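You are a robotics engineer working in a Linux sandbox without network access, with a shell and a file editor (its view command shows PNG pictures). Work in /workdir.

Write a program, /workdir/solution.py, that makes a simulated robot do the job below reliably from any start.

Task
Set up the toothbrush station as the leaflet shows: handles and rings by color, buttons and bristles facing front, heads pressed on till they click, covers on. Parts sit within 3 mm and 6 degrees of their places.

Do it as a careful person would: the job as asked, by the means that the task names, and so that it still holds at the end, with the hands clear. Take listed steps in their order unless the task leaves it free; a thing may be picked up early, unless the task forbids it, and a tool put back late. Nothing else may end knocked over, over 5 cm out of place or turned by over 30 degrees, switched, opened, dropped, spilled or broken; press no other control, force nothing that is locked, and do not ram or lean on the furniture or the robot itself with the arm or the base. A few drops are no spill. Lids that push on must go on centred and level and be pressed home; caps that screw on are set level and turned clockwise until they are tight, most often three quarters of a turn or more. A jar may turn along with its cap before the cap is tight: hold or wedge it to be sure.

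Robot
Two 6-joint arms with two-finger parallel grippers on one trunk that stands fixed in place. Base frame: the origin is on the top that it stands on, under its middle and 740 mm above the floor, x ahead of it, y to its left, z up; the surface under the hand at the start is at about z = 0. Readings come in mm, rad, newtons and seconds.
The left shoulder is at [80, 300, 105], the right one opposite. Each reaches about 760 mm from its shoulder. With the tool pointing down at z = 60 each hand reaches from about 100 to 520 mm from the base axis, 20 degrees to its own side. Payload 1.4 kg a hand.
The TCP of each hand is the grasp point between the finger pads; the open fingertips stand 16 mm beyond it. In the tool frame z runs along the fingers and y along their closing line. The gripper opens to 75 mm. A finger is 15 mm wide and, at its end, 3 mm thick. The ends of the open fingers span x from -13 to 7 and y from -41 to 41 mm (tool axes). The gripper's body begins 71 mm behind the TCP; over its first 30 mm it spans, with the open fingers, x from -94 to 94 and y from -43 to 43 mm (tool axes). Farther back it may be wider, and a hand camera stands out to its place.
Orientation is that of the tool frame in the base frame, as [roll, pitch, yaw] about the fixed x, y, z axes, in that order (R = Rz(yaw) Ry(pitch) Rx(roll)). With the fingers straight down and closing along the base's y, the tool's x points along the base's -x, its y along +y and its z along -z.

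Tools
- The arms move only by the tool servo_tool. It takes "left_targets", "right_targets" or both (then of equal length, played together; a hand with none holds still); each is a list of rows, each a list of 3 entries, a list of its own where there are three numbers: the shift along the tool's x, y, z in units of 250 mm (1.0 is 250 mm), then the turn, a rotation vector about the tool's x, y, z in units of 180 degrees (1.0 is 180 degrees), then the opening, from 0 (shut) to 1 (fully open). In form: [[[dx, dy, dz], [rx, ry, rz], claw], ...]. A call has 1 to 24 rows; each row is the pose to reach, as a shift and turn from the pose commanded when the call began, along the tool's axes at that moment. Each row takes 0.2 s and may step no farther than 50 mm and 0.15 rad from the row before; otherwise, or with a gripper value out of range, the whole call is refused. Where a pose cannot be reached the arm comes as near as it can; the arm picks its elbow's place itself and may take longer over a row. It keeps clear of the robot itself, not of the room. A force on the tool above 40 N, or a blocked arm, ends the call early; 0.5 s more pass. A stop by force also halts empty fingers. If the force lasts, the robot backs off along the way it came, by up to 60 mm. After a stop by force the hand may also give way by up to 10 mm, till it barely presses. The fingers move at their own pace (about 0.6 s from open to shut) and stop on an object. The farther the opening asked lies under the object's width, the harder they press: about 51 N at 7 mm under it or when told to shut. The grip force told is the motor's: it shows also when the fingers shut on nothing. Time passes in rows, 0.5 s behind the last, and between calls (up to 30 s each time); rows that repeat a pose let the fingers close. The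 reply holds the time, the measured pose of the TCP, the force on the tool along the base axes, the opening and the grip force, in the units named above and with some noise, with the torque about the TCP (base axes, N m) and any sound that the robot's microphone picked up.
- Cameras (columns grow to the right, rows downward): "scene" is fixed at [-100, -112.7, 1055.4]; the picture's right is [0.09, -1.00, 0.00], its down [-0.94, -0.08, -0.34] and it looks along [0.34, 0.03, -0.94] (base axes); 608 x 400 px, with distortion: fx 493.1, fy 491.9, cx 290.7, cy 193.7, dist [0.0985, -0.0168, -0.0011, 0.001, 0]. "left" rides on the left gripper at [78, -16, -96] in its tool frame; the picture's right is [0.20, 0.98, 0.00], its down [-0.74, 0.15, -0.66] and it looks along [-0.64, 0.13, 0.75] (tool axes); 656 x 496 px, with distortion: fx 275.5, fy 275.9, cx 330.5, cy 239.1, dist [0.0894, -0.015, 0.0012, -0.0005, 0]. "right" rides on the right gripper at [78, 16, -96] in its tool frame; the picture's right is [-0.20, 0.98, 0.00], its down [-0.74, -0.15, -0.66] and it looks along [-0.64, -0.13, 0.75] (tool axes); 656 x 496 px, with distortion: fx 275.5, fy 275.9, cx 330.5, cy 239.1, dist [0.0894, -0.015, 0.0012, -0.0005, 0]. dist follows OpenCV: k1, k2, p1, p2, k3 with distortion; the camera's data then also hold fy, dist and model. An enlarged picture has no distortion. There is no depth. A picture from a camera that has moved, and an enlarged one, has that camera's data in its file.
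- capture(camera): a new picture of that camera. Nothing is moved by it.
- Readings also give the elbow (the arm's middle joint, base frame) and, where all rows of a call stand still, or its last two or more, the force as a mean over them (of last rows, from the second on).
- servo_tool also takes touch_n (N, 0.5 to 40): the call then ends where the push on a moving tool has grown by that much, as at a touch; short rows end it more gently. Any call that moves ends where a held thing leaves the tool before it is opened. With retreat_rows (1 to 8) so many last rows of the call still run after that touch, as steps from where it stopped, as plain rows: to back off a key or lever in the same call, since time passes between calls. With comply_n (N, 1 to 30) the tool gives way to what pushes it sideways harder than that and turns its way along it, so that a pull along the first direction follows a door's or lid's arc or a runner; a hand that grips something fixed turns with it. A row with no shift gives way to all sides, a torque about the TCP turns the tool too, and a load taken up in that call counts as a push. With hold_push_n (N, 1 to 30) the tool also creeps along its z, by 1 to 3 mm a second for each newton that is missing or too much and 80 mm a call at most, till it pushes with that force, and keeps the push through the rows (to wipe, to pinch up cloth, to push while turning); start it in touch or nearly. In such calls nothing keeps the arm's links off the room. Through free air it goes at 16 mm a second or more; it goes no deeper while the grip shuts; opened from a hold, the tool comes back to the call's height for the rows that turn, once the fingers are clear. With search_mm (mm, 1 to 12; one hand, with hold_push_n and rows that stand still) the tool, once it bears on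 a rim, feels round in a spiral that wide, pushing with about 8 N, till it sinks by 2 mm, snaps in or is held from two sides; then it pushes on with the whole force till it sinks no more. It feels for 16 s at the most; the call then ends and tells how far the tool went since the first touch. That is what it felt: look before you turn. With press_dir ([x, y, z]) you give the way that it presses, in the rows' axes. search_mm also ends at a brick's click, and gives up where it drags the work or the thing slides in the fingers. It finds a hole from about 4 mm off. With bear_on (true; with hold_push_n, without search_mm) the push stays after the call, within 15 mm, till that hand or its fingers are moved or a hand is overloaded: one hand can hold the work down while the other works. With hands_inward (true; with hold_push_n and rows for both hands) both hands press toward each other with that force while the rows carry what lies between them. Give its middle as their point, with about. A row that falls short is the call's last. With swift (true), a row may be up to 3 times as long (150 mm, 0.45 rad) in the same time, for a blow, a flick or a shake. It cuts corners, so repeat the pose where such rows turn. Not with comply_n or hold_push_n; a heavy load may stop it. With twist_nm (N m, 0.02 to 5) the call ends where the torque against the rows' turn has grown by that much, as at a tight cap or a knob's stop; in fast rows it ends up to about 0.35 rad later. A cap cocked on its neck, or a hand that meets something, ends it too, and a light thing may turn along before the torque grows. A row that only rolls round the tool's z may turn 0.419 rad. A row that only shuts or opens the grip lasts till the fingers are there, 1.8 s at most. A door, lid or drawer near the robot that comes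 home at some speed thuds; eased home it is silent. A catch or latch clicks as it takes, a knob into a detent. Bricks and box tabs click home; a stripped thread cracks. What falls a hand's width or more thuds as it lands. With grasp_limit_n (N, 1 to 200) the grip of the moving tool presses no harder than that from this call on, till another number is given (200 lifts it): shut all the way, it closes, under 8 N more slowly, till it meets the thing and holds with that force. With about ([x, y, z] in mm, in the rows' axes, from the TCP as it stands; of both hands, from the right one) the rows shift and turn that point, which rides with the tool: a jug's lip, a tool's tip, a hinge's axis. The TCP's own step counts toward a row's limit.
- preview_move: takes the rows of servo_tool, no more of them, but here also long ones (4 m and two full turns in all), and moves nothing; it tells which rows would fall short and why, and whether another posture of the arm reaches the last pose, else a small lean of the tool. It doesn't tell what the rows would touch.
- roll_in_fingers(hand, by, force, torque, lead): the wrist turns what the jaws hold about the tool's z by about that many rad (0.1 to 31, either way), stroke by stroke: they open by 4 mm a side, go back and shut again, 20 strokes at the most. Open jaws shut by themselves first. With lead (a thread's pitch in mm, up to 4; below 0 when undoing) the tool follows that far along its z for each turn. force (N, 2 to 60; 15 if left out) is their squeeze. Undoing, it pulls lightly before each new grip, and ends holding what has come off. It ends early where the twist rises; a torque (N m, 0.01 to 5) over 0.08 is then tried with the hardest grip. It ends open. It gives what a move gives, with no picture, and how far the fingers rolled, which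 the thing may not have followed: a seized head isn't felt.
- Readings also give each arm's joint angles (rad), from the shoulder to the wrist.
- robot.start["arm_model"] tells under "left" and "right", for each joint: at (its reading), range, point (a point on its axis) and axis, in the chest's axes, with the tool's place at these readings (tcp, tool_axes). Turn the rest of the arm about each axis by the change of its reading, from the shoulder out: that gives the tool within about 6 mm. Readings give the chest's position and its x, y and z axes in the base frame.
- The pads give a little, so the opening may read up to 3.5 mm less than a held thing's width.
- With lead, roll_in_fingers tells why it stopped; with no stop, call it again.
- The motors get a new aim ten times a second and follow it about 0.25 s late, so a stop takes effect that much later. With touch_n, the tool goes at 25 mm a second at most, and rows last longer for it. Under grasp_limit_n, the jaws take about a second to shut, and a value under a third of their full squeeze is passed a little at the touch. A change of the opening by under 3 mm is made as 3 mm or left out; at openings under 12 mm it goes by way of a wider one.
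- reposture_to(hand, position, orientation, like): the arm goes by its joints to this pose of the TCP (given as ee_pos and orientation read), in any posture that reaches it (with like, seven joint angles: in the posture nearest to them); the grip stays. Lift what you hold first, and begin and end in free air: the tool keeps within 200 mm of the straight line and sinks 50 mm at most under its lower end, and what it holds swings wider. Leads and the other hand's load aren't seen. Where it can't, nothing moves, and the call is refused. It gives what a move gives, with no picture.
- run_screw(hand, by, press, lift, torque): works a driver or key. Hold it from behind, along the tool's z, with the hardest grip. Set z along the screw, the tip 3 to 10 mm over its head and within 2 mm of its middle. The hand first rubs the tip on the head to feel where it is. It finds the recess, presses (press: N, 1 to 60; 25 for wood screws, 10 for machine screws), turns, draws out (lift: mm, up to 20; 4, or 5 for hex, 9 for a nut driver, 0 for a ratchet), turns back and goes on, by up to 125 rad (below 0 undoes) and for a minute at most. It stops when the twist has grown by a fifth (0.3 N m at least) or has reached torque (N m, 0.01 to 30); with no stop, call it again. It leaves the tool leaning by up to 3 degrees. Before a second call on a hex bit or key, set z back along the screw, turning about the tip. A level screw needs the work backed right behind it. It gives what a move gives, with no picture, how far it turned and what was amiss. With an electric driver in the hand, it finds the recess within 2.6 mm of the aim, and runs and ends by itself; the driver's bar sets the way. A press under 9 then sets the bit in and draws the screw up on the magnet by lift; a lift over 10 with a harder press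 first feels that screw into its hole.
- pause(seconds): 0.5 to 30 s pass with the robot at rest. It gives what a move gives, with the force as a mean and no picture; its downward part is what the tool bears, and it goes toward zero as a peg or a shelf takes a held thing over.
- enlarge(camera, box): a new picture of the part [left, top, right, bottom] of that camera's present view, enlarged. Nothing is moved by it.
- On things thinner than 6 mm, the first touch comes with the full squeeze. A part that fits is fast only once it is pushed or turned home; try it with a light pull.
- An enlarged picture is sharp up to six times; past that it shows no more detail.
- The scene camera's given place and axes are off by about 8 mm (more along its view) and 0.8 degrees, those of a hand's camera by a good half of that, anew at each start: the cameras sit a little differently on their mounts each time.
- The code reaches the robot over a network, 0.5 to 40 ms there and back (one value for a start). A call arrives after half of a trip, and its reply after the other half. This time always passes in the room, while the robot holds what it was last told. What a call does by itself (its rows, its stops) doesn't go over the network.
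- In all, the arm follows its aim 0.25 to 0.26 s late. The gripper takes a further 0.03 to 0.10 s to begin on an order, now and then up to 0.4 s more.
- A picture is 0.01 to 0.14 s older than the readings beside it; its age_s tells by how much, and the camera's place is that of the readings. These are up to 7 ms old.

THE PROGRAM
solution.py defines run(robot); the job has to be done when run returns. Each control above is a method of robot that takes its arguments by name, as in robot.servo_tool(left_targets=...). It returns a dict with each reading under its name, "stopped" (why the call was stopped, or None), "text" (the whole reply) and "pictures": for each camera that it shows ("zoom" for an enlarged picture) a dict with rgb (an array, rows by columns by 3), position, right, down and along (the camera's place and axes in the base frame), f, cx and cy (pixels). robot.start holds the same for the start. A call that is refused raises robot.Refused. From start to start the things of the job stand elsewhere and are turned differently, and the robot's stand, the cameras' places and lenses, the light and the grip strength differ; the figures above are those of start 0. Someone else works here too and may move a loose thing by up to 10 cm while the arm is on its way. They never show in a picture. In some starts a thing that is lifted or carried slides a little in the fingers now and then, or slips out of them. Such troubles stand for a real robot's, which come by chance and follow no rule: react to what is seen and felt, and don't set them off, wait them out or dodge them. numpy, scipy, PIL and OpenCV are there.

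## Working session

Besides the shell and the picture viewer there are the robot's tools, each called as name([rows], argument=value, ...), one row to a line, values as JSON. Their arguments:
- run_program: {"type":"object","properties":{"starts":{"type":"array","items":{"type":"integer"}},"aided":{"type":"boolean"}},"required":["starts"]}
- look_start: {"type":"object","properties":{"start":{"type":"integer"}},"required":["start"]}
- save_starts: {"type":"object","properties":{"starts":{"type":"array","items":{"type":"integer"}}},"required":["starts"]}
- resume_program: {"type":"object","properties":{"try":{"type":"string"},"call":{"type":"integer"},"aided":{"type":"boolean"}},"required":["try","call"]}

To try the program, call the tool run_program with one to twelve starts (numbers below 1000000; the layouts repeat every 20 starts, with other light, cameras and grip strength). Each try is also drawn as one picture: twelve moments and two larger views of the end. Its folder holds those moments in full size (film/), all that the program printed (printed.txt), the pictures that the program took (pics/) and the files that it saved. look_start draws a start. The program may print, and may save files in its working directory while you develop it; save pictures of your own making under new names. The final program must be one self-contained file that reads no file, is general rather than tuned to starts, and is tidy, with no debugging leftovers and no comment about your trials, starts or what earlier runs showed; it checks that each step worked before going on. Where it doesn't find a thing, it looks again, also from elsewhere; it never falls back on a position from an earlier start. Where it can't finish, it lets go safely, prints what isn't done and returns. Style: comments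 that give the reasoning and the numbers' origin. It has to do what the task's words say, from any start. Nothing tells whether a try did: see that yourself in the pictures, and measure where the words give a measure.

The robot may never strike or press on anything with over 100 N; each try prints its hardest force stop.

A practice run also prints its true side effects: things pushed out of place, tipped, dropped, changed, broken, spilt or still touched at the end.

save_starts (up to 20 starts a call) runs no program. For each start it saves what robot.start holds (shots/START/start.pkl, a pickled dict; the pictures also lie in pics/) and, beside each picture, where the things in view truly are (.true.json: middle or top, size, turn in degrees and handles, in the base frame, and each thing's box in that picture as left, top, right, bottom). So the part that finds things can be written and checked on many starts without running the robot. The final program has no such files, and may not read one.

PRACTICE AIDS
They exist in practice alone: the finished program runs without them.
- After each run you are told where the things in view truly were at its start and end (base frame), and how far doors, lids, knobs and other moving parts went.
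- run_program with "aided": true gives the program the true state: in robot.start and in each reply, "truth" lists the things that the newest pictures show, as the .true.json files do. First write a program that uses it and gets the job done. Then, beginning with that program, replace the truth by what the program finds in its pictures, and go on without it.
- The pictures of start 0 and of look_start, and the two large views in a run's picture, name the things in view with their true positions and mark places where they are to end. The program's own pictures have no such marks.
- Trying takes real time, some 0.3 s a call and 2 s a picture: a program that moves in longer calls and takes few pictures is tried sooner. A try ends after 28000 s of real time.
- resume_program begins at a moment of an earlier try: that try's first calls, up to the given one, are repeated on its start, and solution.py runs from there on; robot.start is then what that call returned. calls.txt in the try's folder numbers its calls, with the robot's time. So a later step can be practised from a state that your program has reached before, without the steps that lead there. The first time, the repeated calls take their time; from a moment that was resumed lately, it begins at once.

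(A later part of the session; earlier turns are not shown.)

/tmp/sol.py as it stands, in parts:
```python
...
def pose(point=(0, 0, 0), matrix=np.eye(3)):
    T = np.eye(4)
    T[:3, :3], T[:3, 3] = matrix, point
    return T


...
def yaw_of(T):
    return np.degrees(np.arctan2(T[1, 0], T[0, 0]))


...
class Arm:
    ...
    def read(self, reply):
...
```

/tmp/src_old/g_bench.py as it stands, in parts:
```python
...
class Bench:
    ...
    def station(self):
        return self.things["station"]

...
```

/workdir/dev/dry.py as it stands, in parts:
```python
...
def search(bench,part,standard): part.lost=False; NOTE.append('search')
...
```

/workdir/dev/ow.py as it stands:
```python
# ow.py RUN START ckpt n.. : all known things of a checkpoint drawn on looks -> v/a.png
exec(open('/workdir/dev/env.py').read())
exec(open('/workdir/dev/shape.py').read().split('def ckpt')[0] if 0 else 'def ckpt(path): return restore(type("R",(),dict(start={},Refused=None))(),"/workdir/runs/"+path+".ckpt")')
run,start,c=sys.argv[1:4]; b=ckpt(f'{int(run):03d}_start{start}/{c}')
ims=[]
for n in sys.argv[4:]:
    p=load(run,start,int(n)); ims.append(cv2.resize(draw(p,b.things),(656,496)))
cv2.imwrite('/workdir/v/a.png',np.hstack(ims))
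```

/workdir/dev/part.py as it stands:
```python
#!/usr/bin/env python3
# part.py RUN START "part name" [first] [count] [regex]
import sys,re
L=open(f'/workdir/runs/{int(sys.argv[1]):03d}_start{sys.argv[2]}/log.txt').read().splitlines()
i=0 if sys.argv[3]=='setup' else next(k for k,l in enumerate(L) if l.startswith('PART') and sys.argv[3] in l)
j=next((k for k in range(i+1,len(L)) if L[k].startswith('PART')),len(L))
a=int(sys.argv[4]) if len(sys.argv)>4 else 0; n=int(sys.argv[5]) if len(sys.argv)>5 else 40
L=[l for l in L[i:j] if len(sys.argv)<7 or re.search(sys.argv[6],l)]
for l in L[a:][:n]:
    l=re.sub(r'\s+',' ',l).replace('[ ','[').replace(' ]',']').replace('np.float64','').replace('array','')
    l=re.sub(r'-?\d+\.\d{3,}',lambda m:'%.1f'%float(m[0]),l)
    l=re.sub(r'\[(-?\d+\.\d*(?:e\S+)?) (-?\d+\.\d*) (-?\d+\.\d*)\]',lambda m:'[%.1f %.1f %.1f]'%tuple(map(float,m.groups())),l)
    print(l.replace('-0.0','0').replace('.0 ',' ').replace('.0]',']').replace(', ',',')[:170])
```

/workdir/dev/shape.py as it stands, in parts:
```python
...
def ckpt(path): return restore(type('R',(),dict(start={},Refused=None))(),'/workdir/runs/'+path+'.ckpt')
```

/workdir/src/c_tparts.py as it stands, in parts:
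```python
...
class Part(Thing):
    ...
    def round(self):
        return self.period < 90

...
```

View /workdir/v/a.png

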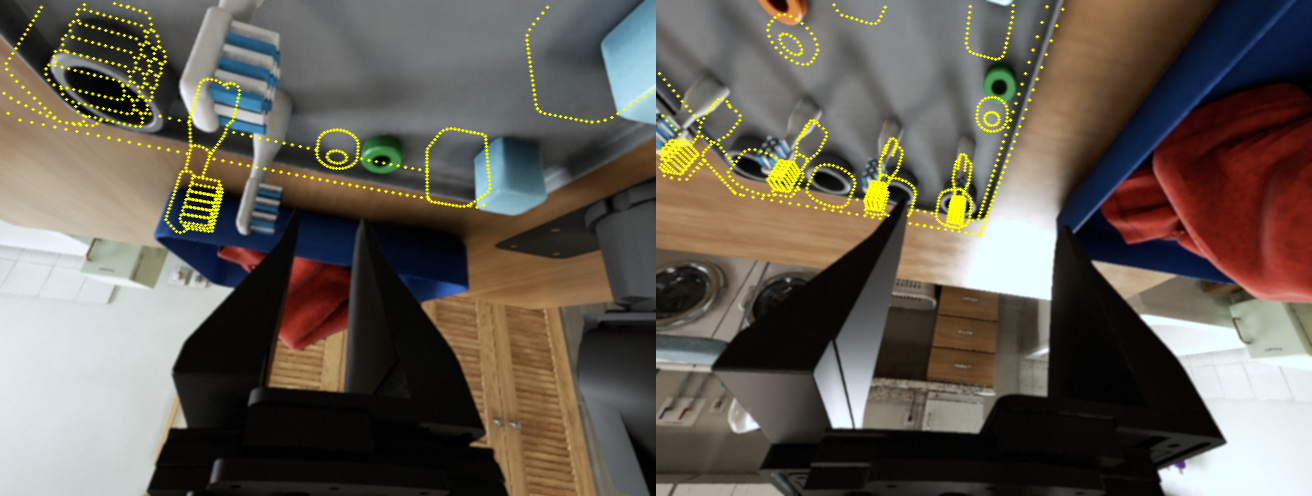

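```bash
cd /workdir; cat > /tmp/t9.py <<'EOF'
exec(open('/workdir/dev/env.py').read())
for c in ('setup','p0','p3','p4','p5'):
    b=ckpt('032_start11/'+c); print(c,'tray',b.tray.pose[:3,3].round(),round(yaw_of(b.tray.pose),1),'st',b.station.pose[:3,3].round(),'H',b.handles[2].pose[:3,3].round(),'R',[p.pose[:3,3].round().tolist() for p in b.rings[1:3]],'He',[p.pose[:3,3].round().tolist() for p in b.heads[:2]],'C',b.covers[0].pose[:3,3].round())
print(np.degrees(b.left.offsets))
EOF
python3 /tmp/t9.py; python3 dev/part.py 32 11 setup 20 60 | cut -c1-130; python3 dev/ow.py 32 11 setup 87 108
```

```text
setup tray [358. 185.   0.] -93.1 st [232. -30.   0.] H [353.  95.   3.] R [[235.0, 103.0, 4.0], [247.0, 296.0, 5.0]] He [[298.0, 159.0, 3.0], [295.0, 99.0, 3.0]] C [185. 225.   5.]
p0 tray [362. 183.  -0.] -93.5 st [232. -30.   0.] H [357.  93.   3.] R [[238.0, 102.0, 4.0], [252.0, 295.0, 5.0]] He [[302.0, 158.0, 3.0], [299.0, 97.0, 3.0]] C [189. 224.   5.]
p3 tray [370. 178.  -0.] -94.3 st [232. -30.   0.] H [198. -66.  11.] R [[245.0, 98.0, 4.0], [261.0, 291.0, 5.0]] He [[309.0, 153.0, 3.0], [305.0, 93.0, 3.0]] C [197. 221.   5.]
p4 tray [372. 177.  -0.] -94.5 st [232. -30.   0.] H [198. -66.  11.] R [[247.0, 98.0, 4.0], [264.0, 290.0, 5.0]] He [[311.0, 152.0, 3.0], [307.0, 92.0, 3.0]] C [200. 221.   5.]
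p5 tray [371. 175.  -0.] -94.2 st [232. -30.   0.] H [198. -66.  11.] R [[262.0, -69.0, 124.0], [263.0, 288.0, 5.0]] He [[310.0, 151.0, 3.0], [307.0, 91.0, 3.0]] C [199. 219.   5.]
[-0.29  0.7  -0.84 -0.67 -2.99  1.23]
 drag [-0.1 -2.7 2.6] [1.9 0 0.5] [0.5 8.2 1.5] 56.2
station [218.4 -19 0] 179 goal [215 -24.3 0]
 round 0 of 0 [0 0 0] [0 0 0] [0 0 0] 0 63
 scan tumbler [242.86 -518.86] 0.88 (([250.73,-534.58,7.38]),-152) 64
 scan toothpaste [269. -384.] 0.77 (([269.17,-383.29,3.98]),-87) 65
 scan floss [271.1 -449.45] 0.98 (([271.63,-448.8 ,5.26]),-134) 66
 round 1 of 1 [-1.3 1.1 1.9] [0.1 -0.2 0] [-1.3 1.1 1.9] 0.1 68
 round 3 of 3 [0.9 0.2 -1.6] [0.3 0 0] [0.9 0.2 -1.6] 0.6 70
 scan drip insert [177.48 -460.66] 0.99 (([175.86,-458.2 ,6.41]),-88) 71
 round 0 of 0 [0 0 0] [0 0 0] [0 0 0] 0 81
 scan blue handle [352. 154.] 0.85 (([356.33,154.89,3.44]),-92) 82
 scan pink handle [360. 272.] 0.75 (([363.02,274.13,3.09]),-92) 83
 scan green handle [352. 96.] 0.77 (([353.37,95.26,2.5]),-93) 84
 scan orange handle [356. 212.] 0.73 (([359.25,214.68,2.96]),-92) 85
 round 2 of 3 [2.1 8.2 0.8] [0.1 0 0.2] [2.1 8.2 0.8] 0.3 87
 scan blue ring [238.14 238.13] 0.99 (([241.69,238.18,3.22]),-85) 88
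 scan pink ring [232.14 104.13] 0.96 (([234.57,102.96,4.19]),-132) 89
 scan green ring [246.14 296.13] 0.96 (([247.09,295.96,4.81]),-63) 90
 scan orange ring [224.14 176.13] 0.97 (([226.74,174.86,4.34]),-112) 91
 scan cover of the blue brush [184.14 224.13] 1 (([184.67,224.87,5.17]),-92) 92
 scan cover of the pink brush [192.14 116.13] 1 (([194.27,113.91,4.06]),-67) 93
 scan cover of the green brush [186.14 284.13] 0.97 (([188.38,285.31,3.59]),-91) 94
 scan cover of the orange brush [180.14 166.13] 0.99 (([181.95,164.73,4.57]),-92) 95
 scan head of the blue brush [165.07 269.55] 0.13 (([161.38,270.58,4.35]),-70) 96
 scan head of the blue brush [305.83 154.24] 0.89 (([297.52,159.13,3.2]),-91) 97
 scan head of the pink brush [161.13 180.8] 0.15 (([164.69,177.5 ,4.63]),-95) 98
 scan head of the pink brush [299.2 94.91] 0.9 (([295.44,98.98,2.8]),-91) 99
 scan head of the green brush [164.78 168.33] 0.31 (([164.36,168.53,3.13]),178) 100
 scan head of the green brush [309.92 281.73] 0.9 (([305.49,279.07,3.59]),-94) 101
 scan head of the orange brush [181.33 271.13] 0.22 (([179.95,270.64,2.31]),-93) 102
 scan head of the orange brush [170.8 281.9] 0.2 (([171.23,280.04,4.96]),-6) 103
 scan head of the orange brush [167.99 139.53] 0.11 (([170.82,147.02,4.28]),-109) 104
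 scan head of the orange brush [308.14 220.04] 0.85 (([302.12,218.65,4.33]),-93) 105
CHECKPOINT setup call 105 clock None {'servo_tool': (51,202),'capture': (24,52),'enlarge': (30,60)} cpu 54
```

```bash
cd /workdir; python3 dev/part.py 32 6 "green ring" 0 70 "measure|thread|press|post|watch" | sed 's/moved.*\[\[/[[/' | cut -c1-110
```

```text
 post (2.0,([120.09,-96.93,222.33]),((43.4),(44.0)))
 watch [-0.1 -0.1 0.2] 0.87 446
 measure [-0.1 -0.7 46.3] [0.2 0.1 0.1] [[0.98,0.83],[0.87,0.95]] 451
 measure [0.3 -0.7 28.2] [-0.1 0 -0.6] [[0.98,0.94],[0.86,0.96]] 457
 thread 27.3 0.5 0 [1. 21.4] [0.4 -2.3 1.4]
 measure [0.4 -0.5 13.2] [0.3 -0.1 -0.2] [[0.88,0.93],[0.88,0.94]] 462
 thread 9.1 0.5 0 [5.4 9.2] [0.5 -1.9 4.4]
 measure [-0.7 4.6 8.9] [1.9 1.2 -0.2] [[0.95,0.67],[0.3,0.16]] 465
 measure [0.8 -1.1 8.8] [4.4 2.3 0.4] [[0.93,0.91],[0.92,0.95]] 465
 thread 9.1 0.5 0 [0.3 9.] [-1.2 0.8 -0.6]
 measure [0.8 -1.1 8.9] [2.3 1.5 0.2] [[0.89,0.81],[0.9,0.95]] 468
 measure [-0.8 2 11.4] [-1.3 -0.6 0] [[0.91,0.92],[0.89,0.96]] 472
 measure [0.4 -1 11.7] [-1.2 -0.2 -0.6] [[0.91,0.91],[0.93,0.95]] 477
 thread 9.1 1.3 0 [1.2 8.8] [-0.3 0.4 -0.5]
 measure [0.8 -1.5 8.9] [2.2 1.2 0] [[0.92,0.89],[0.89,0.95]] 480
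 thread 9.1 1.3 0 [0.4 9.2] [0.2 0 1.7]
 measure [0.7 -1.2 9] [1.5 0.8 0] [[0.97,0.89],[0.92,0.92]] 483
 measure [-0.7 2.1 10.5] [-1.2 -1.2 -0.1] [[0.97,0.95],[0.92,0.96]] 488
 measure [-0.7 2.1 12.6] [-0.7 -1.5 0.5] [[0.98,0.92],[0.89,0.89]] 493
 measure [0.7 0.8 11.9] [-0.8 -1.6 -0.9] [[0.9,0.83],[0.9,0.94]] 498
 measure [0.5 2.2 11] [-0.8 -1.5 -1.2] [[0.96,0.94],[0.9,0.91]] 503
 thread 9.1 0.5 1.2 [3.5 8.9] [0.4 0.2 2.1]
 measure [0.8 2 9.2] [2.1 -0.3 -0.4] [[0.96,0.91],[0.88,0.95]] 506
 thread 9.1 0.5 1.2 [3.4 9.4] [-1.4 1.3 1.4]
 measure [0.8 2 9.2] [2.7 0.4 -0.6] [[0.94,0.92],[0.9,0.93]] 509
 measure [-2 1.2 13.6] [-0.8 -0.4 -0.7] [[0.94,0.87],[0.86,0.9]] 514
 measure [-1.3 -0.6 12.9] [-1 -0.7 -0.7] [[0.86,0.92],[0.91,0.95]] 519
 thread 9.1 0.5 -1.2 [2.7 9.] [0.5 -1.4 2.7]
 measure [-0.6 -1.6 9] [2.5 1 -0.1] [[0.92,0.94],[0.88,0.92]] 522
 thread 9.1 0.5 -1.2 [1.7 8.9] [-1.2 2.1 1.2]
 measure [-0.7 -1.6 9.1] [3.6 1.4 0] [[0.96,0.93],[0.88,0.97]] 525
 measure [-0.5 -1.8 14.5] [0.1 -0.3 -0.8] [[0.96,0.97],[0.77,0.19]] 530
 measure [-0.9 2 12.8] [-1.6 -0.6 0.1] [[0.96,0.92],[0.92,0.93]] 530
 measure [0.9 -1.6 11.1] [-0.5 0.2 -0.3] [[0.92,0.81],[0.92,0.9]] 534
 measure [1 -1.9 12] [-0.5 0.1 -0.5] [[0.92,0.93],[0.91,0.9]] 537
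 thread 9.1 2.6 0 [0.6 8.8] [1.1 0 0.7]
 measure [0.9 -1.7 9] [1.7 1.5 -0.5] [[0.91,0.89],[0.88,0.9]] 540
 thread 9.1 2.6 0 [0.5 8.9] [-1.1 1.3 -0.3]
 measure [0.8 -1.6 8.9] [2.2 1.8 -0.5] [[0.93,0.91],[0.89,0.91]] 543
 measure [-0.8 2.1 11.4] [-0.9 -0.6 0] [[0.94,0.92],[0.89,0.94]] 549
 measure [-0.8 2.1 12.1] [-1.4 -0.7 -0.3] [[0.96,0.94],[0.9,0.96]] 552
 measure [0.1 0.6 11.6] [-0.2 0 -0.4] [[0.91,0.9],[0.92,0.95]] 557
 measure [-0.8 2.3 14.2] [0.1 0.2 -0.6] [[0.97,0.95],[0.84,0.91]] 562
 thread 9.1 -1.2 0 [9.5 9.9] [1.5 -1.2 3.7]
 measure [-1.7 7.7 10.3] [2 1.6 -0.4] [[1.0,0.84],[0.38,0.13]] 565
 measure [-0.6 2 9.5] [4.4 2.7 0.2] [[0.98,0.94],[0.94,0.96]] 565
 thread 9.1 -1.2 0 [4.7 9.3] [0.7 1.2 2.1]
 measure [-0.8 2.5 9.3] [2.1 1.5 0.5] [[0.98,0.88],[0.93,0.94]] 568
 watch [-0.2 -2 0] 0.89 572
 measure [0.2 -0.4 44.1] [-0.2 -0.1 -0.2] [[1.0,0.93],[0.88,0.94]] 576
 measure [-0.4 0.7 30.3] [0.1 0.1 -0.3] [[1.0,0.86],[0.88,0.96]] 579
 thread 27.3 0.5 0 [0.3 21.3] [-0.7 1.1 -1]
 measure [-0.1 0.3 12.3] [0.2 0.1 -0.2] [[0.92,0.91],[0.91,0.94]] 584
 measure [0.5 -0.7 10.7] [0.1 0 -0.4] [[0.96,0.86],[0.93,0.95]] 588
 thread 9.1 0.5 0 [0.4 8.7] [1.3 -1.7 5.1]
 measure [0.6 -0.7 9] [1 0.5 -0.5] [[0.93,0.89],[0.92,0.94]] 591
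 thread 9.1 0.5 0 [0.8 8.7] [-0.6 0.7 -0.3]
 measure [-1.2 1.9 9.2] [-0.1 -0.4 -0.6] [[0.95,0.93],[0.9,0.93]] 594
 measure [-0.7 2.1 11.3] [-0.8 -0.8 -0.8] [[0.89,0.87],[0.91,0.95]] 599
 measure [-1.2 1.5 12.8] [-1.8 -1.5 0.2] [[0.95,0.91],[0.89,0.92]] 603
 measure [0.3 -1.2 12.8] [-0.1 -0.6 0.2] [[0.91,0.81],[0.93,0.94]] 608
 thread 9.1 1.3 0 [2.9 9.1] [0.2 -0.5 2]
 measure [0.4 -0.6 8.4] [2.1 1.1 0.3] [[0.9,0.91],[0.88,0.41]] 611
 measure [0.6 -1.6 8.9] [2.9 1.3 0.4] [[0.91,0.96],[0.86,0.85]] 611
 thread 9.1 1.3 0 [2.2 9.2] [0 0.5 1.3]
 measure [0.4 -1.4 8.9] [2.9 1.2 0.5] [[0.93,0.83],[0.86,0.91]] 614
 measure [-0.2 1.2 11.6] [-0.8 -0.6 0.4] [[0.92,0.88],[0.91,0.93]] 620
 measure [1.9 -0.2 12.2] [-0.6 -0.4 -1] [[0.89,0.91],[0.95,0.92]] 625
 thread 9.1 0.5 1.2 [2.7 9.1] [-0.2 0.9 2.1]
 measure [2 0 9.1] [2 0.6 -0.2] [[0.97,0.95],[0.94,0.92]] 628
```

```bash
cd /workdir; cat > dev/thr2.py <<'EOF'
import sys,glob,re,numpy as np,collections
R=collections.defaultdict(list)
for run in sys.argv[1].split(','):
  for f in glob.glob(f'/workdir/runs/{int(run):03d}_*/log.txt'):
    L=open(f).read().splitlines(); part=None; last=None; fresh=False
    for i,l in enumerate(L):
        if l.startswith('PART'): part=l.split()[-1] if 'of the' not in l else l.split()[1]
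        v=lambda l:np.array(re.search(r'\[([^\]]*)\]',l)[1].split(),float)
        if l.startswith('  measure'):
            k=i
            while L[k-1].startswith('  measure') and L[k-1].split()[-1]==l.split()[-1]: k-=1
            last=v(l); fresh=not L[k-1].startswith('  thread') or v(L[k-1])[1]<float(L[k-1].split()[1])-3
        if l.startswith('  thread') and fresh:
            e=float(l.split()[1]); ok=v(l)[1]<e-3; j=i+1; land=None
            if not ok:
                while j<len(L) and L[j].startswith('  measure') and L[j].split()[-1]==L[i+1].split()[-1]: land=v(L[j]); j+=1
            second=None
            if not ok and j<len(L) and L[j].startswith('  thread'): second=v(L[j])[1]<e-3
            R[part,e].append((last,ok,land,second,f.split('/')[-2][-7:],v(l))); fresh=False
np.set_printoptions(precision=1,suppress=True,linewidth=250)
for k,r in sorted(R.items()):
    ok=np.array([x[1] for x in r]); P=np.array([x[0][:2] for x in r]); d=np.linalg.norm(P,axis=1)
    print(k,len(r),'ok',ok.sum(),'second',sum(x[3] is True for x in r),'/',sum(x[3] is not None for x in r),'| by dist',[(a,f'{ok[(d>=a)&(d<b)].sum()}/{((d>=a)&(d<b)).sum()}') for a,b in ((0,.35),(.35,.65),(.65,1),(1,1.5),(1.5,9))])
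    D=np.array([x[2][:2]-x[0][:2] for x in r if x[2] is not None])
    if len(D)>2: print('    drift mean',D.mean(0),'sd',D.std(0),' ok mean',P[ok].mean(0),'caught at',np.median([x[2][2] for x in r if x[2] is not None]))
    if len(sys.argv)>2 and sys.argv[2] in k[0] and k[1]<20:
        print('  OK  ',' '.join('%.1f,%.1f'%tuple(x[0][:2]) for x in r if x[1]))
        print('  MISS',' '.join('%.1f,%.1f>%.1f,%.1f'%(*x[0][:2],*x[2][:2]) for x in r if not x[1] and x[2] is not None and np.linalg.norm(x[0][:2])<1.1))
EOF
python3 dev/thr2.py 30,32 ring
```

```text
('cover', 26.5) 65 ok 45 second 0 / 20 | by dist [(0, '11/11'), (0.35, '11/15'), (0.65, '16/18'), (1, '6/16'), (1.5, '1/5')]
    drift mean [ 0.5 -0.5] sd [0.7 0.6]  ok mean [ 0.1 -0.5] caught at 26.37
('floss', 11.5) 33 ok 13 second 0 / 11 | by dist [(0, '1/1'), (0.35, '4/4'), (0.65, '4/9'), (1, '1/9'), (1.5, '3/10')]
    drift mean [-0.1  2.3] sd [0.9 2.7]  ok mean [ 0. -1.] caught at 12.595
('handle', 24.0) 54 ok 50 second 0 / 4 | by dist [(0, '15/16'), (0.35, '9/11'), (0.65, '19/20'), (1, '7/7'), (1.5, '0/0')]
    drift mean [-0.5  0.3] sd [0.4 1. ]  ok mean [ 0.1 -0.5] caught at 22.009999999999998
('head', 18.2) 54 ok 41 second 0 / 11 | by dist [(0, '10/12'), (0.35, '15/18'), (0.65, '11/15'), (1, '5/8'), (1.5, '0/1')]
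    drift mean [ 0.8 -0.4] sd [0.6 0.9]  ok mean [ 0.  -0.5] caught at 17.825000000000003
('insert', 5.0) 34 ok 12 second 0 / 14 | by dist [(0, '3/8'), (0.35, '0/3'), (0.65, '3/7'), (1, '4/8'), (1.5, '2/8')]
    drift mean [-0.6  1.3] sd [1.5 1.4]  ok mean [ 0.5 -0.3] caught at 4.539999999999999
('ring', 9.1) 89 ok 42 second 0 / 47 | by dist [(0, '14/15'), (0.35, '13/20'), (0.65, '10/22'), (1, '4/18'), (1.5, '1/14')]
    drift mean [ 0.2 -0.2] sd [0.4 0.5]  ok mean [ 0.2 -0.3] caught at 8.98
  OK   0.8,0.3 0.1,-0.5 0.0,-0.5 0.1,-0.3 0.1,-0.7 0.6,-0.6 0.3,-0.4 0.0,-0.4 -0.2,-0.8 0.5,-0.4 -0.2,-0.3 0.2,-0.4 -0.3,-0.4 -0.1,0.1 0.0,-0.2 0.4,-0.5 0.2,-0.2 0.0,-0.6 0.1,-0.6 0.9,-0.5 0.0,-0.1 -0.1,-0.1 0.1,-0.7 -0.7,1.6 0.3,-0.6 0.3,-0.0 0.5,-0.5 0.3,-0.3 0.2,-0.7 0.2,-0.2 0.3,-1.0 0.6,-0.3 0.2,-0.1 0.7,0.1 0.1,-1.3 0.1,-0.1 0.1,0.2 0.7,-0.9 0.2,-0.4 0.1,-0.3 0.0,-0.4 -0.0,0.0
  MISS 0.2,-0.5>0.9,-1.2 -0.0,-0.4>0.3,-0.9 0.2,-0.2>0.4,-0.6 0.4,-0.1>0.9,-0.8 0.3,-0.3>0.6,-0.7 -0.2,-0.6>0.2,-1.3 -0.4,0.9>-0.6,1.1 0.7,-0.7>0.9,-1.1 0.1,-0.8>0.3,-0.5 0.4,-0.8>0.5,-1.1 0.2,-0.8>0.5,-1.3 0.7,0.0>1.3,-1.1 -0.6,0.7>-0.7,0.9 0.4,-0.4>1.0,-1.3 0.2,-0.7>1.3,-1.9 -0.8,0.7>-0.9,0.9 -0.3,-0.4>0.3,-1.0 0.4,-0.5>0.8,-1.1 0.4,-1.0>0.8,-1.5 0.5,-0.7>0.6,-0.7 0.4,-0.6>1.0,-1.4 0.7,-0.5>0.9,-1.2 0.4,-0.9>0.2,-0.5
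('ring', 27.3) 56 ok 54 second 0 / 2 | by dist [(0, '6/6'), (0.35, '14/14'), (0.65, '18/19'), (1, '13/13'), (1.5, '3/4')]
('toothpaste', 11.5) 26 ok 21 second 0 / 1 | by dist [(0, '2/3'), (0.35, '9/9'), (0.65, '5/7'), (1, '3/4'), (1.5, '2/3')]
    drift mean [-1.7  2.8] sd [0.4 0.5]  ok mean [ 0.2 -0.5] caught at 11.91
('tumbler', 11.5) 27 ok 21 second 0 / 2 | by dist [(0, '6/7'), (0.35, '2/3'), (0.65, '5/6'), (1, '5/7'), (1.5, '3/4')]
    drift mean [-1.6  2.2] sd [0.8 1. ]  ok mean [ 0.4 -0.6] caught at 11.515
```

```bash
cd /workdir; python3 dev/thr2.py 30,32 insert | grep -A3 "^('insert" | tail -2;  python3 dev/thr2.py 30,32 floss | grep -A3 "^('floss" | tail -2; f(){ python3 dev/part.py 32 $1 "$2" 0 $3 "measure|thread|press|post|TRUTH|plan" | sed 's/moved.*\[\[/[[/' | cut -c1-120; }; f 9 "drip insert" 26; f 9 floss 24
```

```text
  OK   0.9,0.8 0.8,-0.6 0.8,-1.6 -0.1,-1.0 0.7,-1.5 1.4,0.2 -0.1,-0.0 0.3,-0.2 0.7,-0.5 -0.0,-0.2 1.0,0.2 -0.5,1.1
  MISS 0.2,-0.2>-1.8,2.3 0.0,-0.1>0.1,4.5 0.2,-0.0>2.1,0.9 0.0,-0.6>-0.8,0.4 0.2,0.2>-0.1,-0.1 0.7,-0.9>0.8,-1.0 -0.5,0.1>-3.6,4.3 0.2,-0.7>-1.5,1.4 -0.1,-0.9>-4.1,2.8 0.5,-0.7>-0.0,-0.1 0.1,0.2>0.9,-0.3 0.5,-0.8>2.4,0.8 0.2,-0.6>-0.1,-0.6
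  OK   -0.1,-0.4 0.0,-0.9 -0.4,-1.1 -0.4,-0.6 0.3,-0.2 1.4,-3.9 -1.1,-1.8 0.2,-0.2 -0.3,-0.8 0.4,0.1 0.5,-2.0 0.3,-0.2 -0.3,-0.6
  MISS 0.1,-0.8>-0.3,-1.1 0.0,-0.8>-0.3,3.7 1.1,0.2>-0.1,3.7 1.0,-0.3>0.2,-1.2 0.8,0.1>1.0,-0.1 -0.8,0.0>1.2,6.7 -0.1,-0.9>-1.2,2.6
 plan 3.4 ((90.0),(34.0)) ((-89.2),(34.0))
 post (1.4,([157.12,-163.54,162.19]),((45.4),(32.0)))
 measure [7.3 -13.1 13.7] [-2 -2.6 -0.1] [[0.95,0.9],[0.98,0.93]] 1110
 measure [-0.1 0.5 9.2] [0 0.2 -0.3] [[0.9,0.92],[1.0,0.94]] 1116
 measure [0.4 -0.1 6.4] [-0.4 -0.1 -0.3] [[0.95,0.9],[0.99,0.94]] 1121
 measure [0.2 0.2 8] [-0.2 0 -0.2] [[0.96,0.88],[0.98,0.94]] 1124
 measure [0.2 0.2 8] [-0.2 0 -0.2] [[0.96,0.9],[0.99,0.95]] 1126
 thread 5 0.5 0 [0.2 4.1] [-1.4 -0.3 0.2]
 measure [-0.1 -0.1 4.3] [-0.8 0 -0.5] [[0.94,0.92],[0.98,0.94]] 1129
 thread 5 0.5 0 [0.1 4.3] [-1.3 0.2 1]
 measure [-0.1 0 4.3] [-0.8 -0.1 -0.5] [[0.93,0.92],[0.98,0.94]] 1132
 measure [1.9 -2.8 6.5] [-1.2 -0.4 -0.4] [[0.96,0.92],[0.98,0.94]] 1137
 measure [1.3 -2.1 8.6] [-0.9 -0.2 -0.4] [[0.96,0.88],[0.98,0.94]] 1142
 measure [0.7 -0.9 7.8] [-0.7 -0.3 -0.1] [[0.97,0.88],[0.97,0.93]] 1147
 thread 5 1.3 0 [1.3 4.9] [1.6 -1.3 1.6]
 measure [0.8 -1 5] [0.3 0.1 -0.1] [[0.97,0.92],[0.99,0.95]] 1150
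 thread 5 1.3 0 [1.2 4.8] [-0.8 0.1 0.1]
 measure [0.7 -1.1 5] [0.3 0.1 -0.1] [[0.97,0.94],[0.98,0.95]] 1153
 measure [1.4 -0.1 7.7] [0.8 0.2 -0.6] [[0.97,0.92],[0.98,0.93]] 1158
 measure [1.6 -0.1 7.7] [0.8 0 -0.4] [[0.97,0.93],[0.97,0.94]] 1162
 measure [1.6 -0.2 7.6] [0.9 0 -0.4] [[0.97,0.91],[0.99,0.93]] 1167
 measure [1.3 -0.1 8.5] [1 0.1 -0.4] [[0.92,0.9],[0.99,0.94]] 1172
 thread 5 0.5 1.2 [0.9 4.7] [0.8 -0.3 2.5]
 measure [0.7 0.6 5] [0.8 -0.2 -0.3] [[0.9,0.89],[0.99,0.93]] 1175
 thread 5 0.5 1.2 [0.9 5.] [-0.2 -1 1.3]
 measure [0.7 0.5 4.9] [0.8 -0.2 -0.3] [[0.97,0.93],[0.99,0.94]] 1178
 plan 3.19 ((90.0),(38.0)) ((-88.9),(37.9))
 post ((1.89),([135.03,-128.4 ,113.96]),((46.0),(44.0)))
 measure [7.8 -2.8 21.1] [-0.7 -1.4 -2.8] [[0.95,0.48],[0.86,0.72]] 1475
 measure [7.8 0.1 20.3] [0.5 -1.8 -1.7] [[0.75,0.87],[0.84,0.42]] 1475
 measure [7.8 -0.4 20.5] [-0.2 -2.4 -2.2] [[0.93,0.78],[0.84,0.42]] 1475
 measure [7.8 -1.7 20.7] [-0.8 -1.1 -1.9] [[0.95],[0.84]] 1475
 measure [0.9 -6.7 16.1] [-0.5 -1.4 0.3] [[0.88],[0.77]] 1481
 measure [1.2 -5.1 13.1] [-0.8 -1.6 0.2] [[0.89],[0.91]] 1485
 measure [1.2 -5.1 13.2] [-1.1 -1.3 -0.3] [[0.88],[0.91]] 1489
 measure [1.4 -3.9 14.7] [-1 -1.4 -0.2] [[0.76],[0.92]] 1493
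 thread 11.5 0.5 0 [4.4 4.1] [1.1 -0.5 2.4]
 press 5 [1.1 -5 2.5] [0.3 1.4 7.4] 36.6 False
 measure [1.3 -3 2.5] [-0.6 -0.4 -0.2] [[0.77],[0.63]] 1498
 measure [0.7 -4.6 14.2] [-0.1 -0.2 0.2] [[0.82],[0.9]] 1503
 measure [3.4 -0.6 14.7] [0.7 -0.9 -0.3] [[0.89],[0.89]] 1507
 measure [0.4 -1.1 14.7] [0.3 -0.1 -0.2] [[0.91],[0.91]] 1510
 thread 11.5 0.5 0 [0.9 13.6] [-2.3 2.8 2.4]
 measure [-0.1 2 13.2] [1.4 -0.1 0.1] [[0.93],[0.94]] 1512
 thread 11.5 0.5 0 [2.1 13.] [-0.9 1.3 1.4]
 measure [-0.3 2.4 13.1] [1.9 0 -0.6] [[0.92],[0.89]] 1514
 measure [0 -1.4 13] [1.3 -0.1 -0.3] [[0.94],[0.91]] 1518
 thread 11.5 1.3 0 [0.8 12.6] [0.2 1 2]
 measure [0 -0.3 12.9] [2 -0.6 0.1] [[0.91],[0.92]] 1520
 thread 11.5 1.3 0 [0.6 12.9] [-1.8 1.3 1.9]
```

```bash
cd /workdir; ls src dev bak; wc -l src/*; cat src/h_station.py
```

```text
bak:
solution_032.py
src_29_1204
src_29_1340
src_run032

dev:
__pycache__
build.py
cal1.pkl
cal1.py
cal2.py
dry.py
ed.py
env.py
exp_parts.py
harness.py
held.py
hist.py
job.py
kin.py
lib0.py
lib1.py
mont.py
moved.py
multi.py
ov.py
ow.py
part.py
plot.py
reex.py
reg.py
res.py
rest.py
selfc.py
shape.py
show.py
sum.py
supp.py
t.py
t2.py
thr.py
thr2.py
tr.py
vis0.py

src:
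a_about.py
a_geom.py
b_vision.py
c_shapes.py
c_tparts.py
d_arm.py
e_space.py
f_calibrate.py
g_bench.py
g_find.py
h_station.py
i_moves.py
j_job.py
    11 src/a_about.py
   148 src/a_geom.py
   328 src/b_vision.py
    51 src/c_shapes.py
   196 src/c_tparts.py
   258 src/d_arm.py
   192 src/e_space.py
    83 src/f_calibrate.py
   186 src/g_bench.py
   191 src/g_find.py
   145 src/h_station.py
   498 src/i_moves.py
    92 src/j_job.py
  2379 total


# ----------------------------------------------------------------------------------------------
# Step 1: the station
# ----------------------------------------------------------------------------------------------
def survey_handles(bench):
    """Finds the handles, and from their row the tray."""
    arm = bench.left
    for handle in bench.handles:
        handle.pose, handle.lost = None, True
    for point, azimuth in (((370, 190), -10), ((370, 110), -20), ((360, 280), 0), ((370, 190), -45), ((370, 190), 25)):
        missing = [handle for handle in bench.handles if handle.pose is None]
        if missing and bench.view(arm, np.array([*point, 50.0]), 190, azimuth, 28):
            scan(bench, arm, missing, np.array([380.0, 190, 0]), 220)
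    feet = [handle.pose[:3, 3] for handle in bench.handles if handle.pose is not None]
    if len(feet) < 4:
        raise Trouble("the handles can't be found")
    feet = np.array(sorted(feet, key=lambda foot: -foot[1]))
    row = feet[3] - feet[0]
    tray = bench.tray.pose = upright(feet.mean(0) * [1, 1, 0], np.degrees(np.arctan2(row[1], row[0])))
    # Bins and cloths stand some way past the tray's left rim.
    bench.zones["bins"] = Thing([Piece(slab((300, 400), (0, 150), at=(-335, -60)))], tray)
    bench.zones["brushes"] = Thing([Piece(slab((220, 28), (0, 146))), Piece(slab((200, 16), (0, 71), at=(0, -64))),
                                    Piece(slab((250, 130), (0, 35), at=(0, -150)))], tray)


def survey(bench, arm, parts, zone_name, views):
    """Finds parts, so that the hands can keep clear of them, and drops the zone that stood in for them.

    Each view is a point, the hand's distance from it, and its turn from the shoulder's azimuth."""
    for point, distance, turn in views:
        missing = [part for part in parts if part.pose is None]
        if missing and bench.view(arm, point, distance, bench.radial(arm, point) + turn, 15):
            scan(bench, arm, missing, bench.home_of(missing[0]), 210)
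    for part in parts:
        if part.pose is None:
            with contextlib.suppress(Lost):  # it may show once others are out of the way
                search(bench, part, 0.55)
    del bench.zones[zone_name]


def station_goal(bench):
    """Where the station is best worked on: its front along the tray's right rim."""
    rim = carry(bench.tray.pose, [[125, 37, 0], [125, -213, 0]])[:, 1].min()
    # 15 mm from the rim, and as near as keeps it 30 mm from the trunk's foot, which is 50 mm in radius.
    beside = np.clip(15 - rim, 0, 50)
    return upright([135 + np.sqrt(80 ** 2 - beside ** 2), rim - 85.0, 0], 180)


def pull_along(arm, path):
    """Takes the hand through a level path against the friction of what it drags."""
    lag, twist = np.zeros(3), 0.0
    # The soft wrist trails by up to 15 mm and 8 degrees: each stretch makes up for the last one's lag.
    for goals in [path[i:i + 4] for i in range(1, len(path), 4)] + [path[-1:]] * 3:
        pull = 3 * unit((goals[-1][:3, 3] - arm.tool[:3, 3]) * [1, 1, 0])
        if arm.move(*[pose(T[:3, 3] + lag, rot(twist * UP) @ T[:3, :3]) for T in goals], step=20, force=pull):
            return
        log('  drag',goals[-1][:3,3]-arm.tool[:3,3],np.degrees(rotvec(goals[-1][:3,:3]@arm.tool[:3,:3].T)),arm.force,round(arm.opening,1))
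        lag = np.clip(lag + 0.7 * (goals[-1][:3, 3] - arm.tool[:3, 3]) * [1, 1, 0], -20, 20)
        twist = np.clip(twist + 0.7 * rotvec(goals[-1][:3, :3] @ arm.tool[:3, :3].T)[2], -0.2, 0.2)


def drag_station(bench, waypoints):
    """Grips the station's bar with the right hand and slides it toward the last waypoint, as far as
    the wrist can roll."""
    arm, station = bench.right, bench.station
    path = [station.pose]
    for waypoint in waypoints:
        distance, angle = gap(path[-1], waypoint)
        path += [blend(path[-1], waypoint, share)
                 for share in np.linspace(0, 1, int(max(distance / 12, angle / 0.09)) + 2)[1:]]
    # The tips go 18 mm down the bar's sides, which keeps them over the fence.
    grips = [hand_pose(ROW_MIDDLE - 2 * UP, azimuth, 0) for azimuth in (0, 180)]
    space = bench.space(arm, [station, bench.zones.get("station")])

    def steps(grip):
        for i, where in enumerate(path):
            q, mark = space.comfortable(where @ grip)
            if mark < 0.3 or space.clearance(q, 60 if i else 75) < 5:
                return i
        return len(path)

    grip = max(grips, key=steps)
    path = path[:steps(grip)]
    if len(path) < 2:
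        raise Trouble("the station's bar can't be gripped")
    bench.travel(arm, shifted(station.pose @ grip, 55 * UP), 75)
    seen = Thing(STATION, station.pose)
    picture = arm.look()
    fit([(picture, seen)], [Freedom(seen, (5, 5, 3), (1, 1, 2), carry(seen.pose, ROW_MIDDLE))], (6, 4, 2, 1))
    if picture.support(seen)[0] < 0.6:
        return
    goal = upright(seen.pose[:3, 3], yaw_of(seen.pose)) @ grip
    arm.settle(shifted(goal, 25 * UP), within=2)
    arm.move(goal, step=8)
    arm.grip(0)
    log('gripped',arm.opening, seen.pose[:3,3],station.pose[:3,3],len(path))
    bench.station_moves += 1
    try:
        if abs(arm.opening - 56) < 5:
            pull_along(arm, [shifted(where @ grip, (arm.tool[2, 3] - (path[0] @ grip)[2, 3]) * UP) for where in path])
            station.pose = upright((arm.tool @ inverse(grip))[:3, 3] * [1, 1, 0], yaw_of(arm.tool @ inverse(grip)))
    finally:
        arm.relax()
        arm.grip(75)
        arm.move(shifted(arm.tool, 55 * UP), step=15)


def place_station(bench):
    """Slides the station on the table until it faces the brush tray."""
    goal = station_goal(bench)
    # Turning, it sweeps a circle of 152 mm: that fits between the trays, the trunk and the leaflet.
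    hub = np.array([240.0, goal[1, 3] - 77.0, 0])
    for _ in range(7):
        now = bench.station.pose
        distance, angle = gap(now, goal)
        log('station',now[:3,3],yaw_of(now),'goal',goal[:3,3])
        if distance < 9 and angle < np.radians(4):
            return
        turning = [upright(hub, yaw_of(now)), upright(hub, 180)] if angle > np.radians(12) else []
        drag_station(bench, turning + [goal])
        bench.locate_station(bench.right)
    raise Trouble("the station can't be turned toward the tray")


def set_up(bench):
    left, right = bench.arms
    if not bench.wake(right, [(260, -110), (260, -40), (260, -200), (200, -110), (320, -110)]):
        raise Trouble("the station can't be found")
    bench.calibrate(right, [(130, -45, 20), (130, 45, 20), (150, 0, 42), (90, 0, 8)])
    bench.park(right)
    bench.wake(left, [carry(bench.station.pose, ROW_MIDDLE)[:2] + [0, shift] for shift in (0, 60, 120)])
    bench.calibrate(left, [(170, -30, 35), (150, 25, 30)])
    survey_handles(bench)
    bench.park(left)
    place_station(bench)
    survey(bench, right, bench.sundries, "sundries",
           [(SUNDRIES_GROUND + [*shift, 30], 165, turn) for shift, turn in
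            (((15, 20), 0), ((15, -80), 0), ((-60, 70), -35), ((40, -20), 35), ((-50, -90), 25), ((0, 110), -35))])
    del bench.zones["station"]
    bench.calibrate(left, [(130, -20, 20), (140, -45, 38), (120, 25, 25), (70, -10, 30)])
    survey_handles(bench)  # again, now that the arm is known better
    survey(bench, left, bench.rings + bench.covers + bench.heads, "brushes",
           [(carry(bench.tray.pose, [*place, 20]), 140, turn) for place, turn in
            (((0, -115), 15), ((0, -30), 15), ((-50, -170), -30), ((50, -170), 40), ((-70, -90), 20), ((70, -90), 0))])
```

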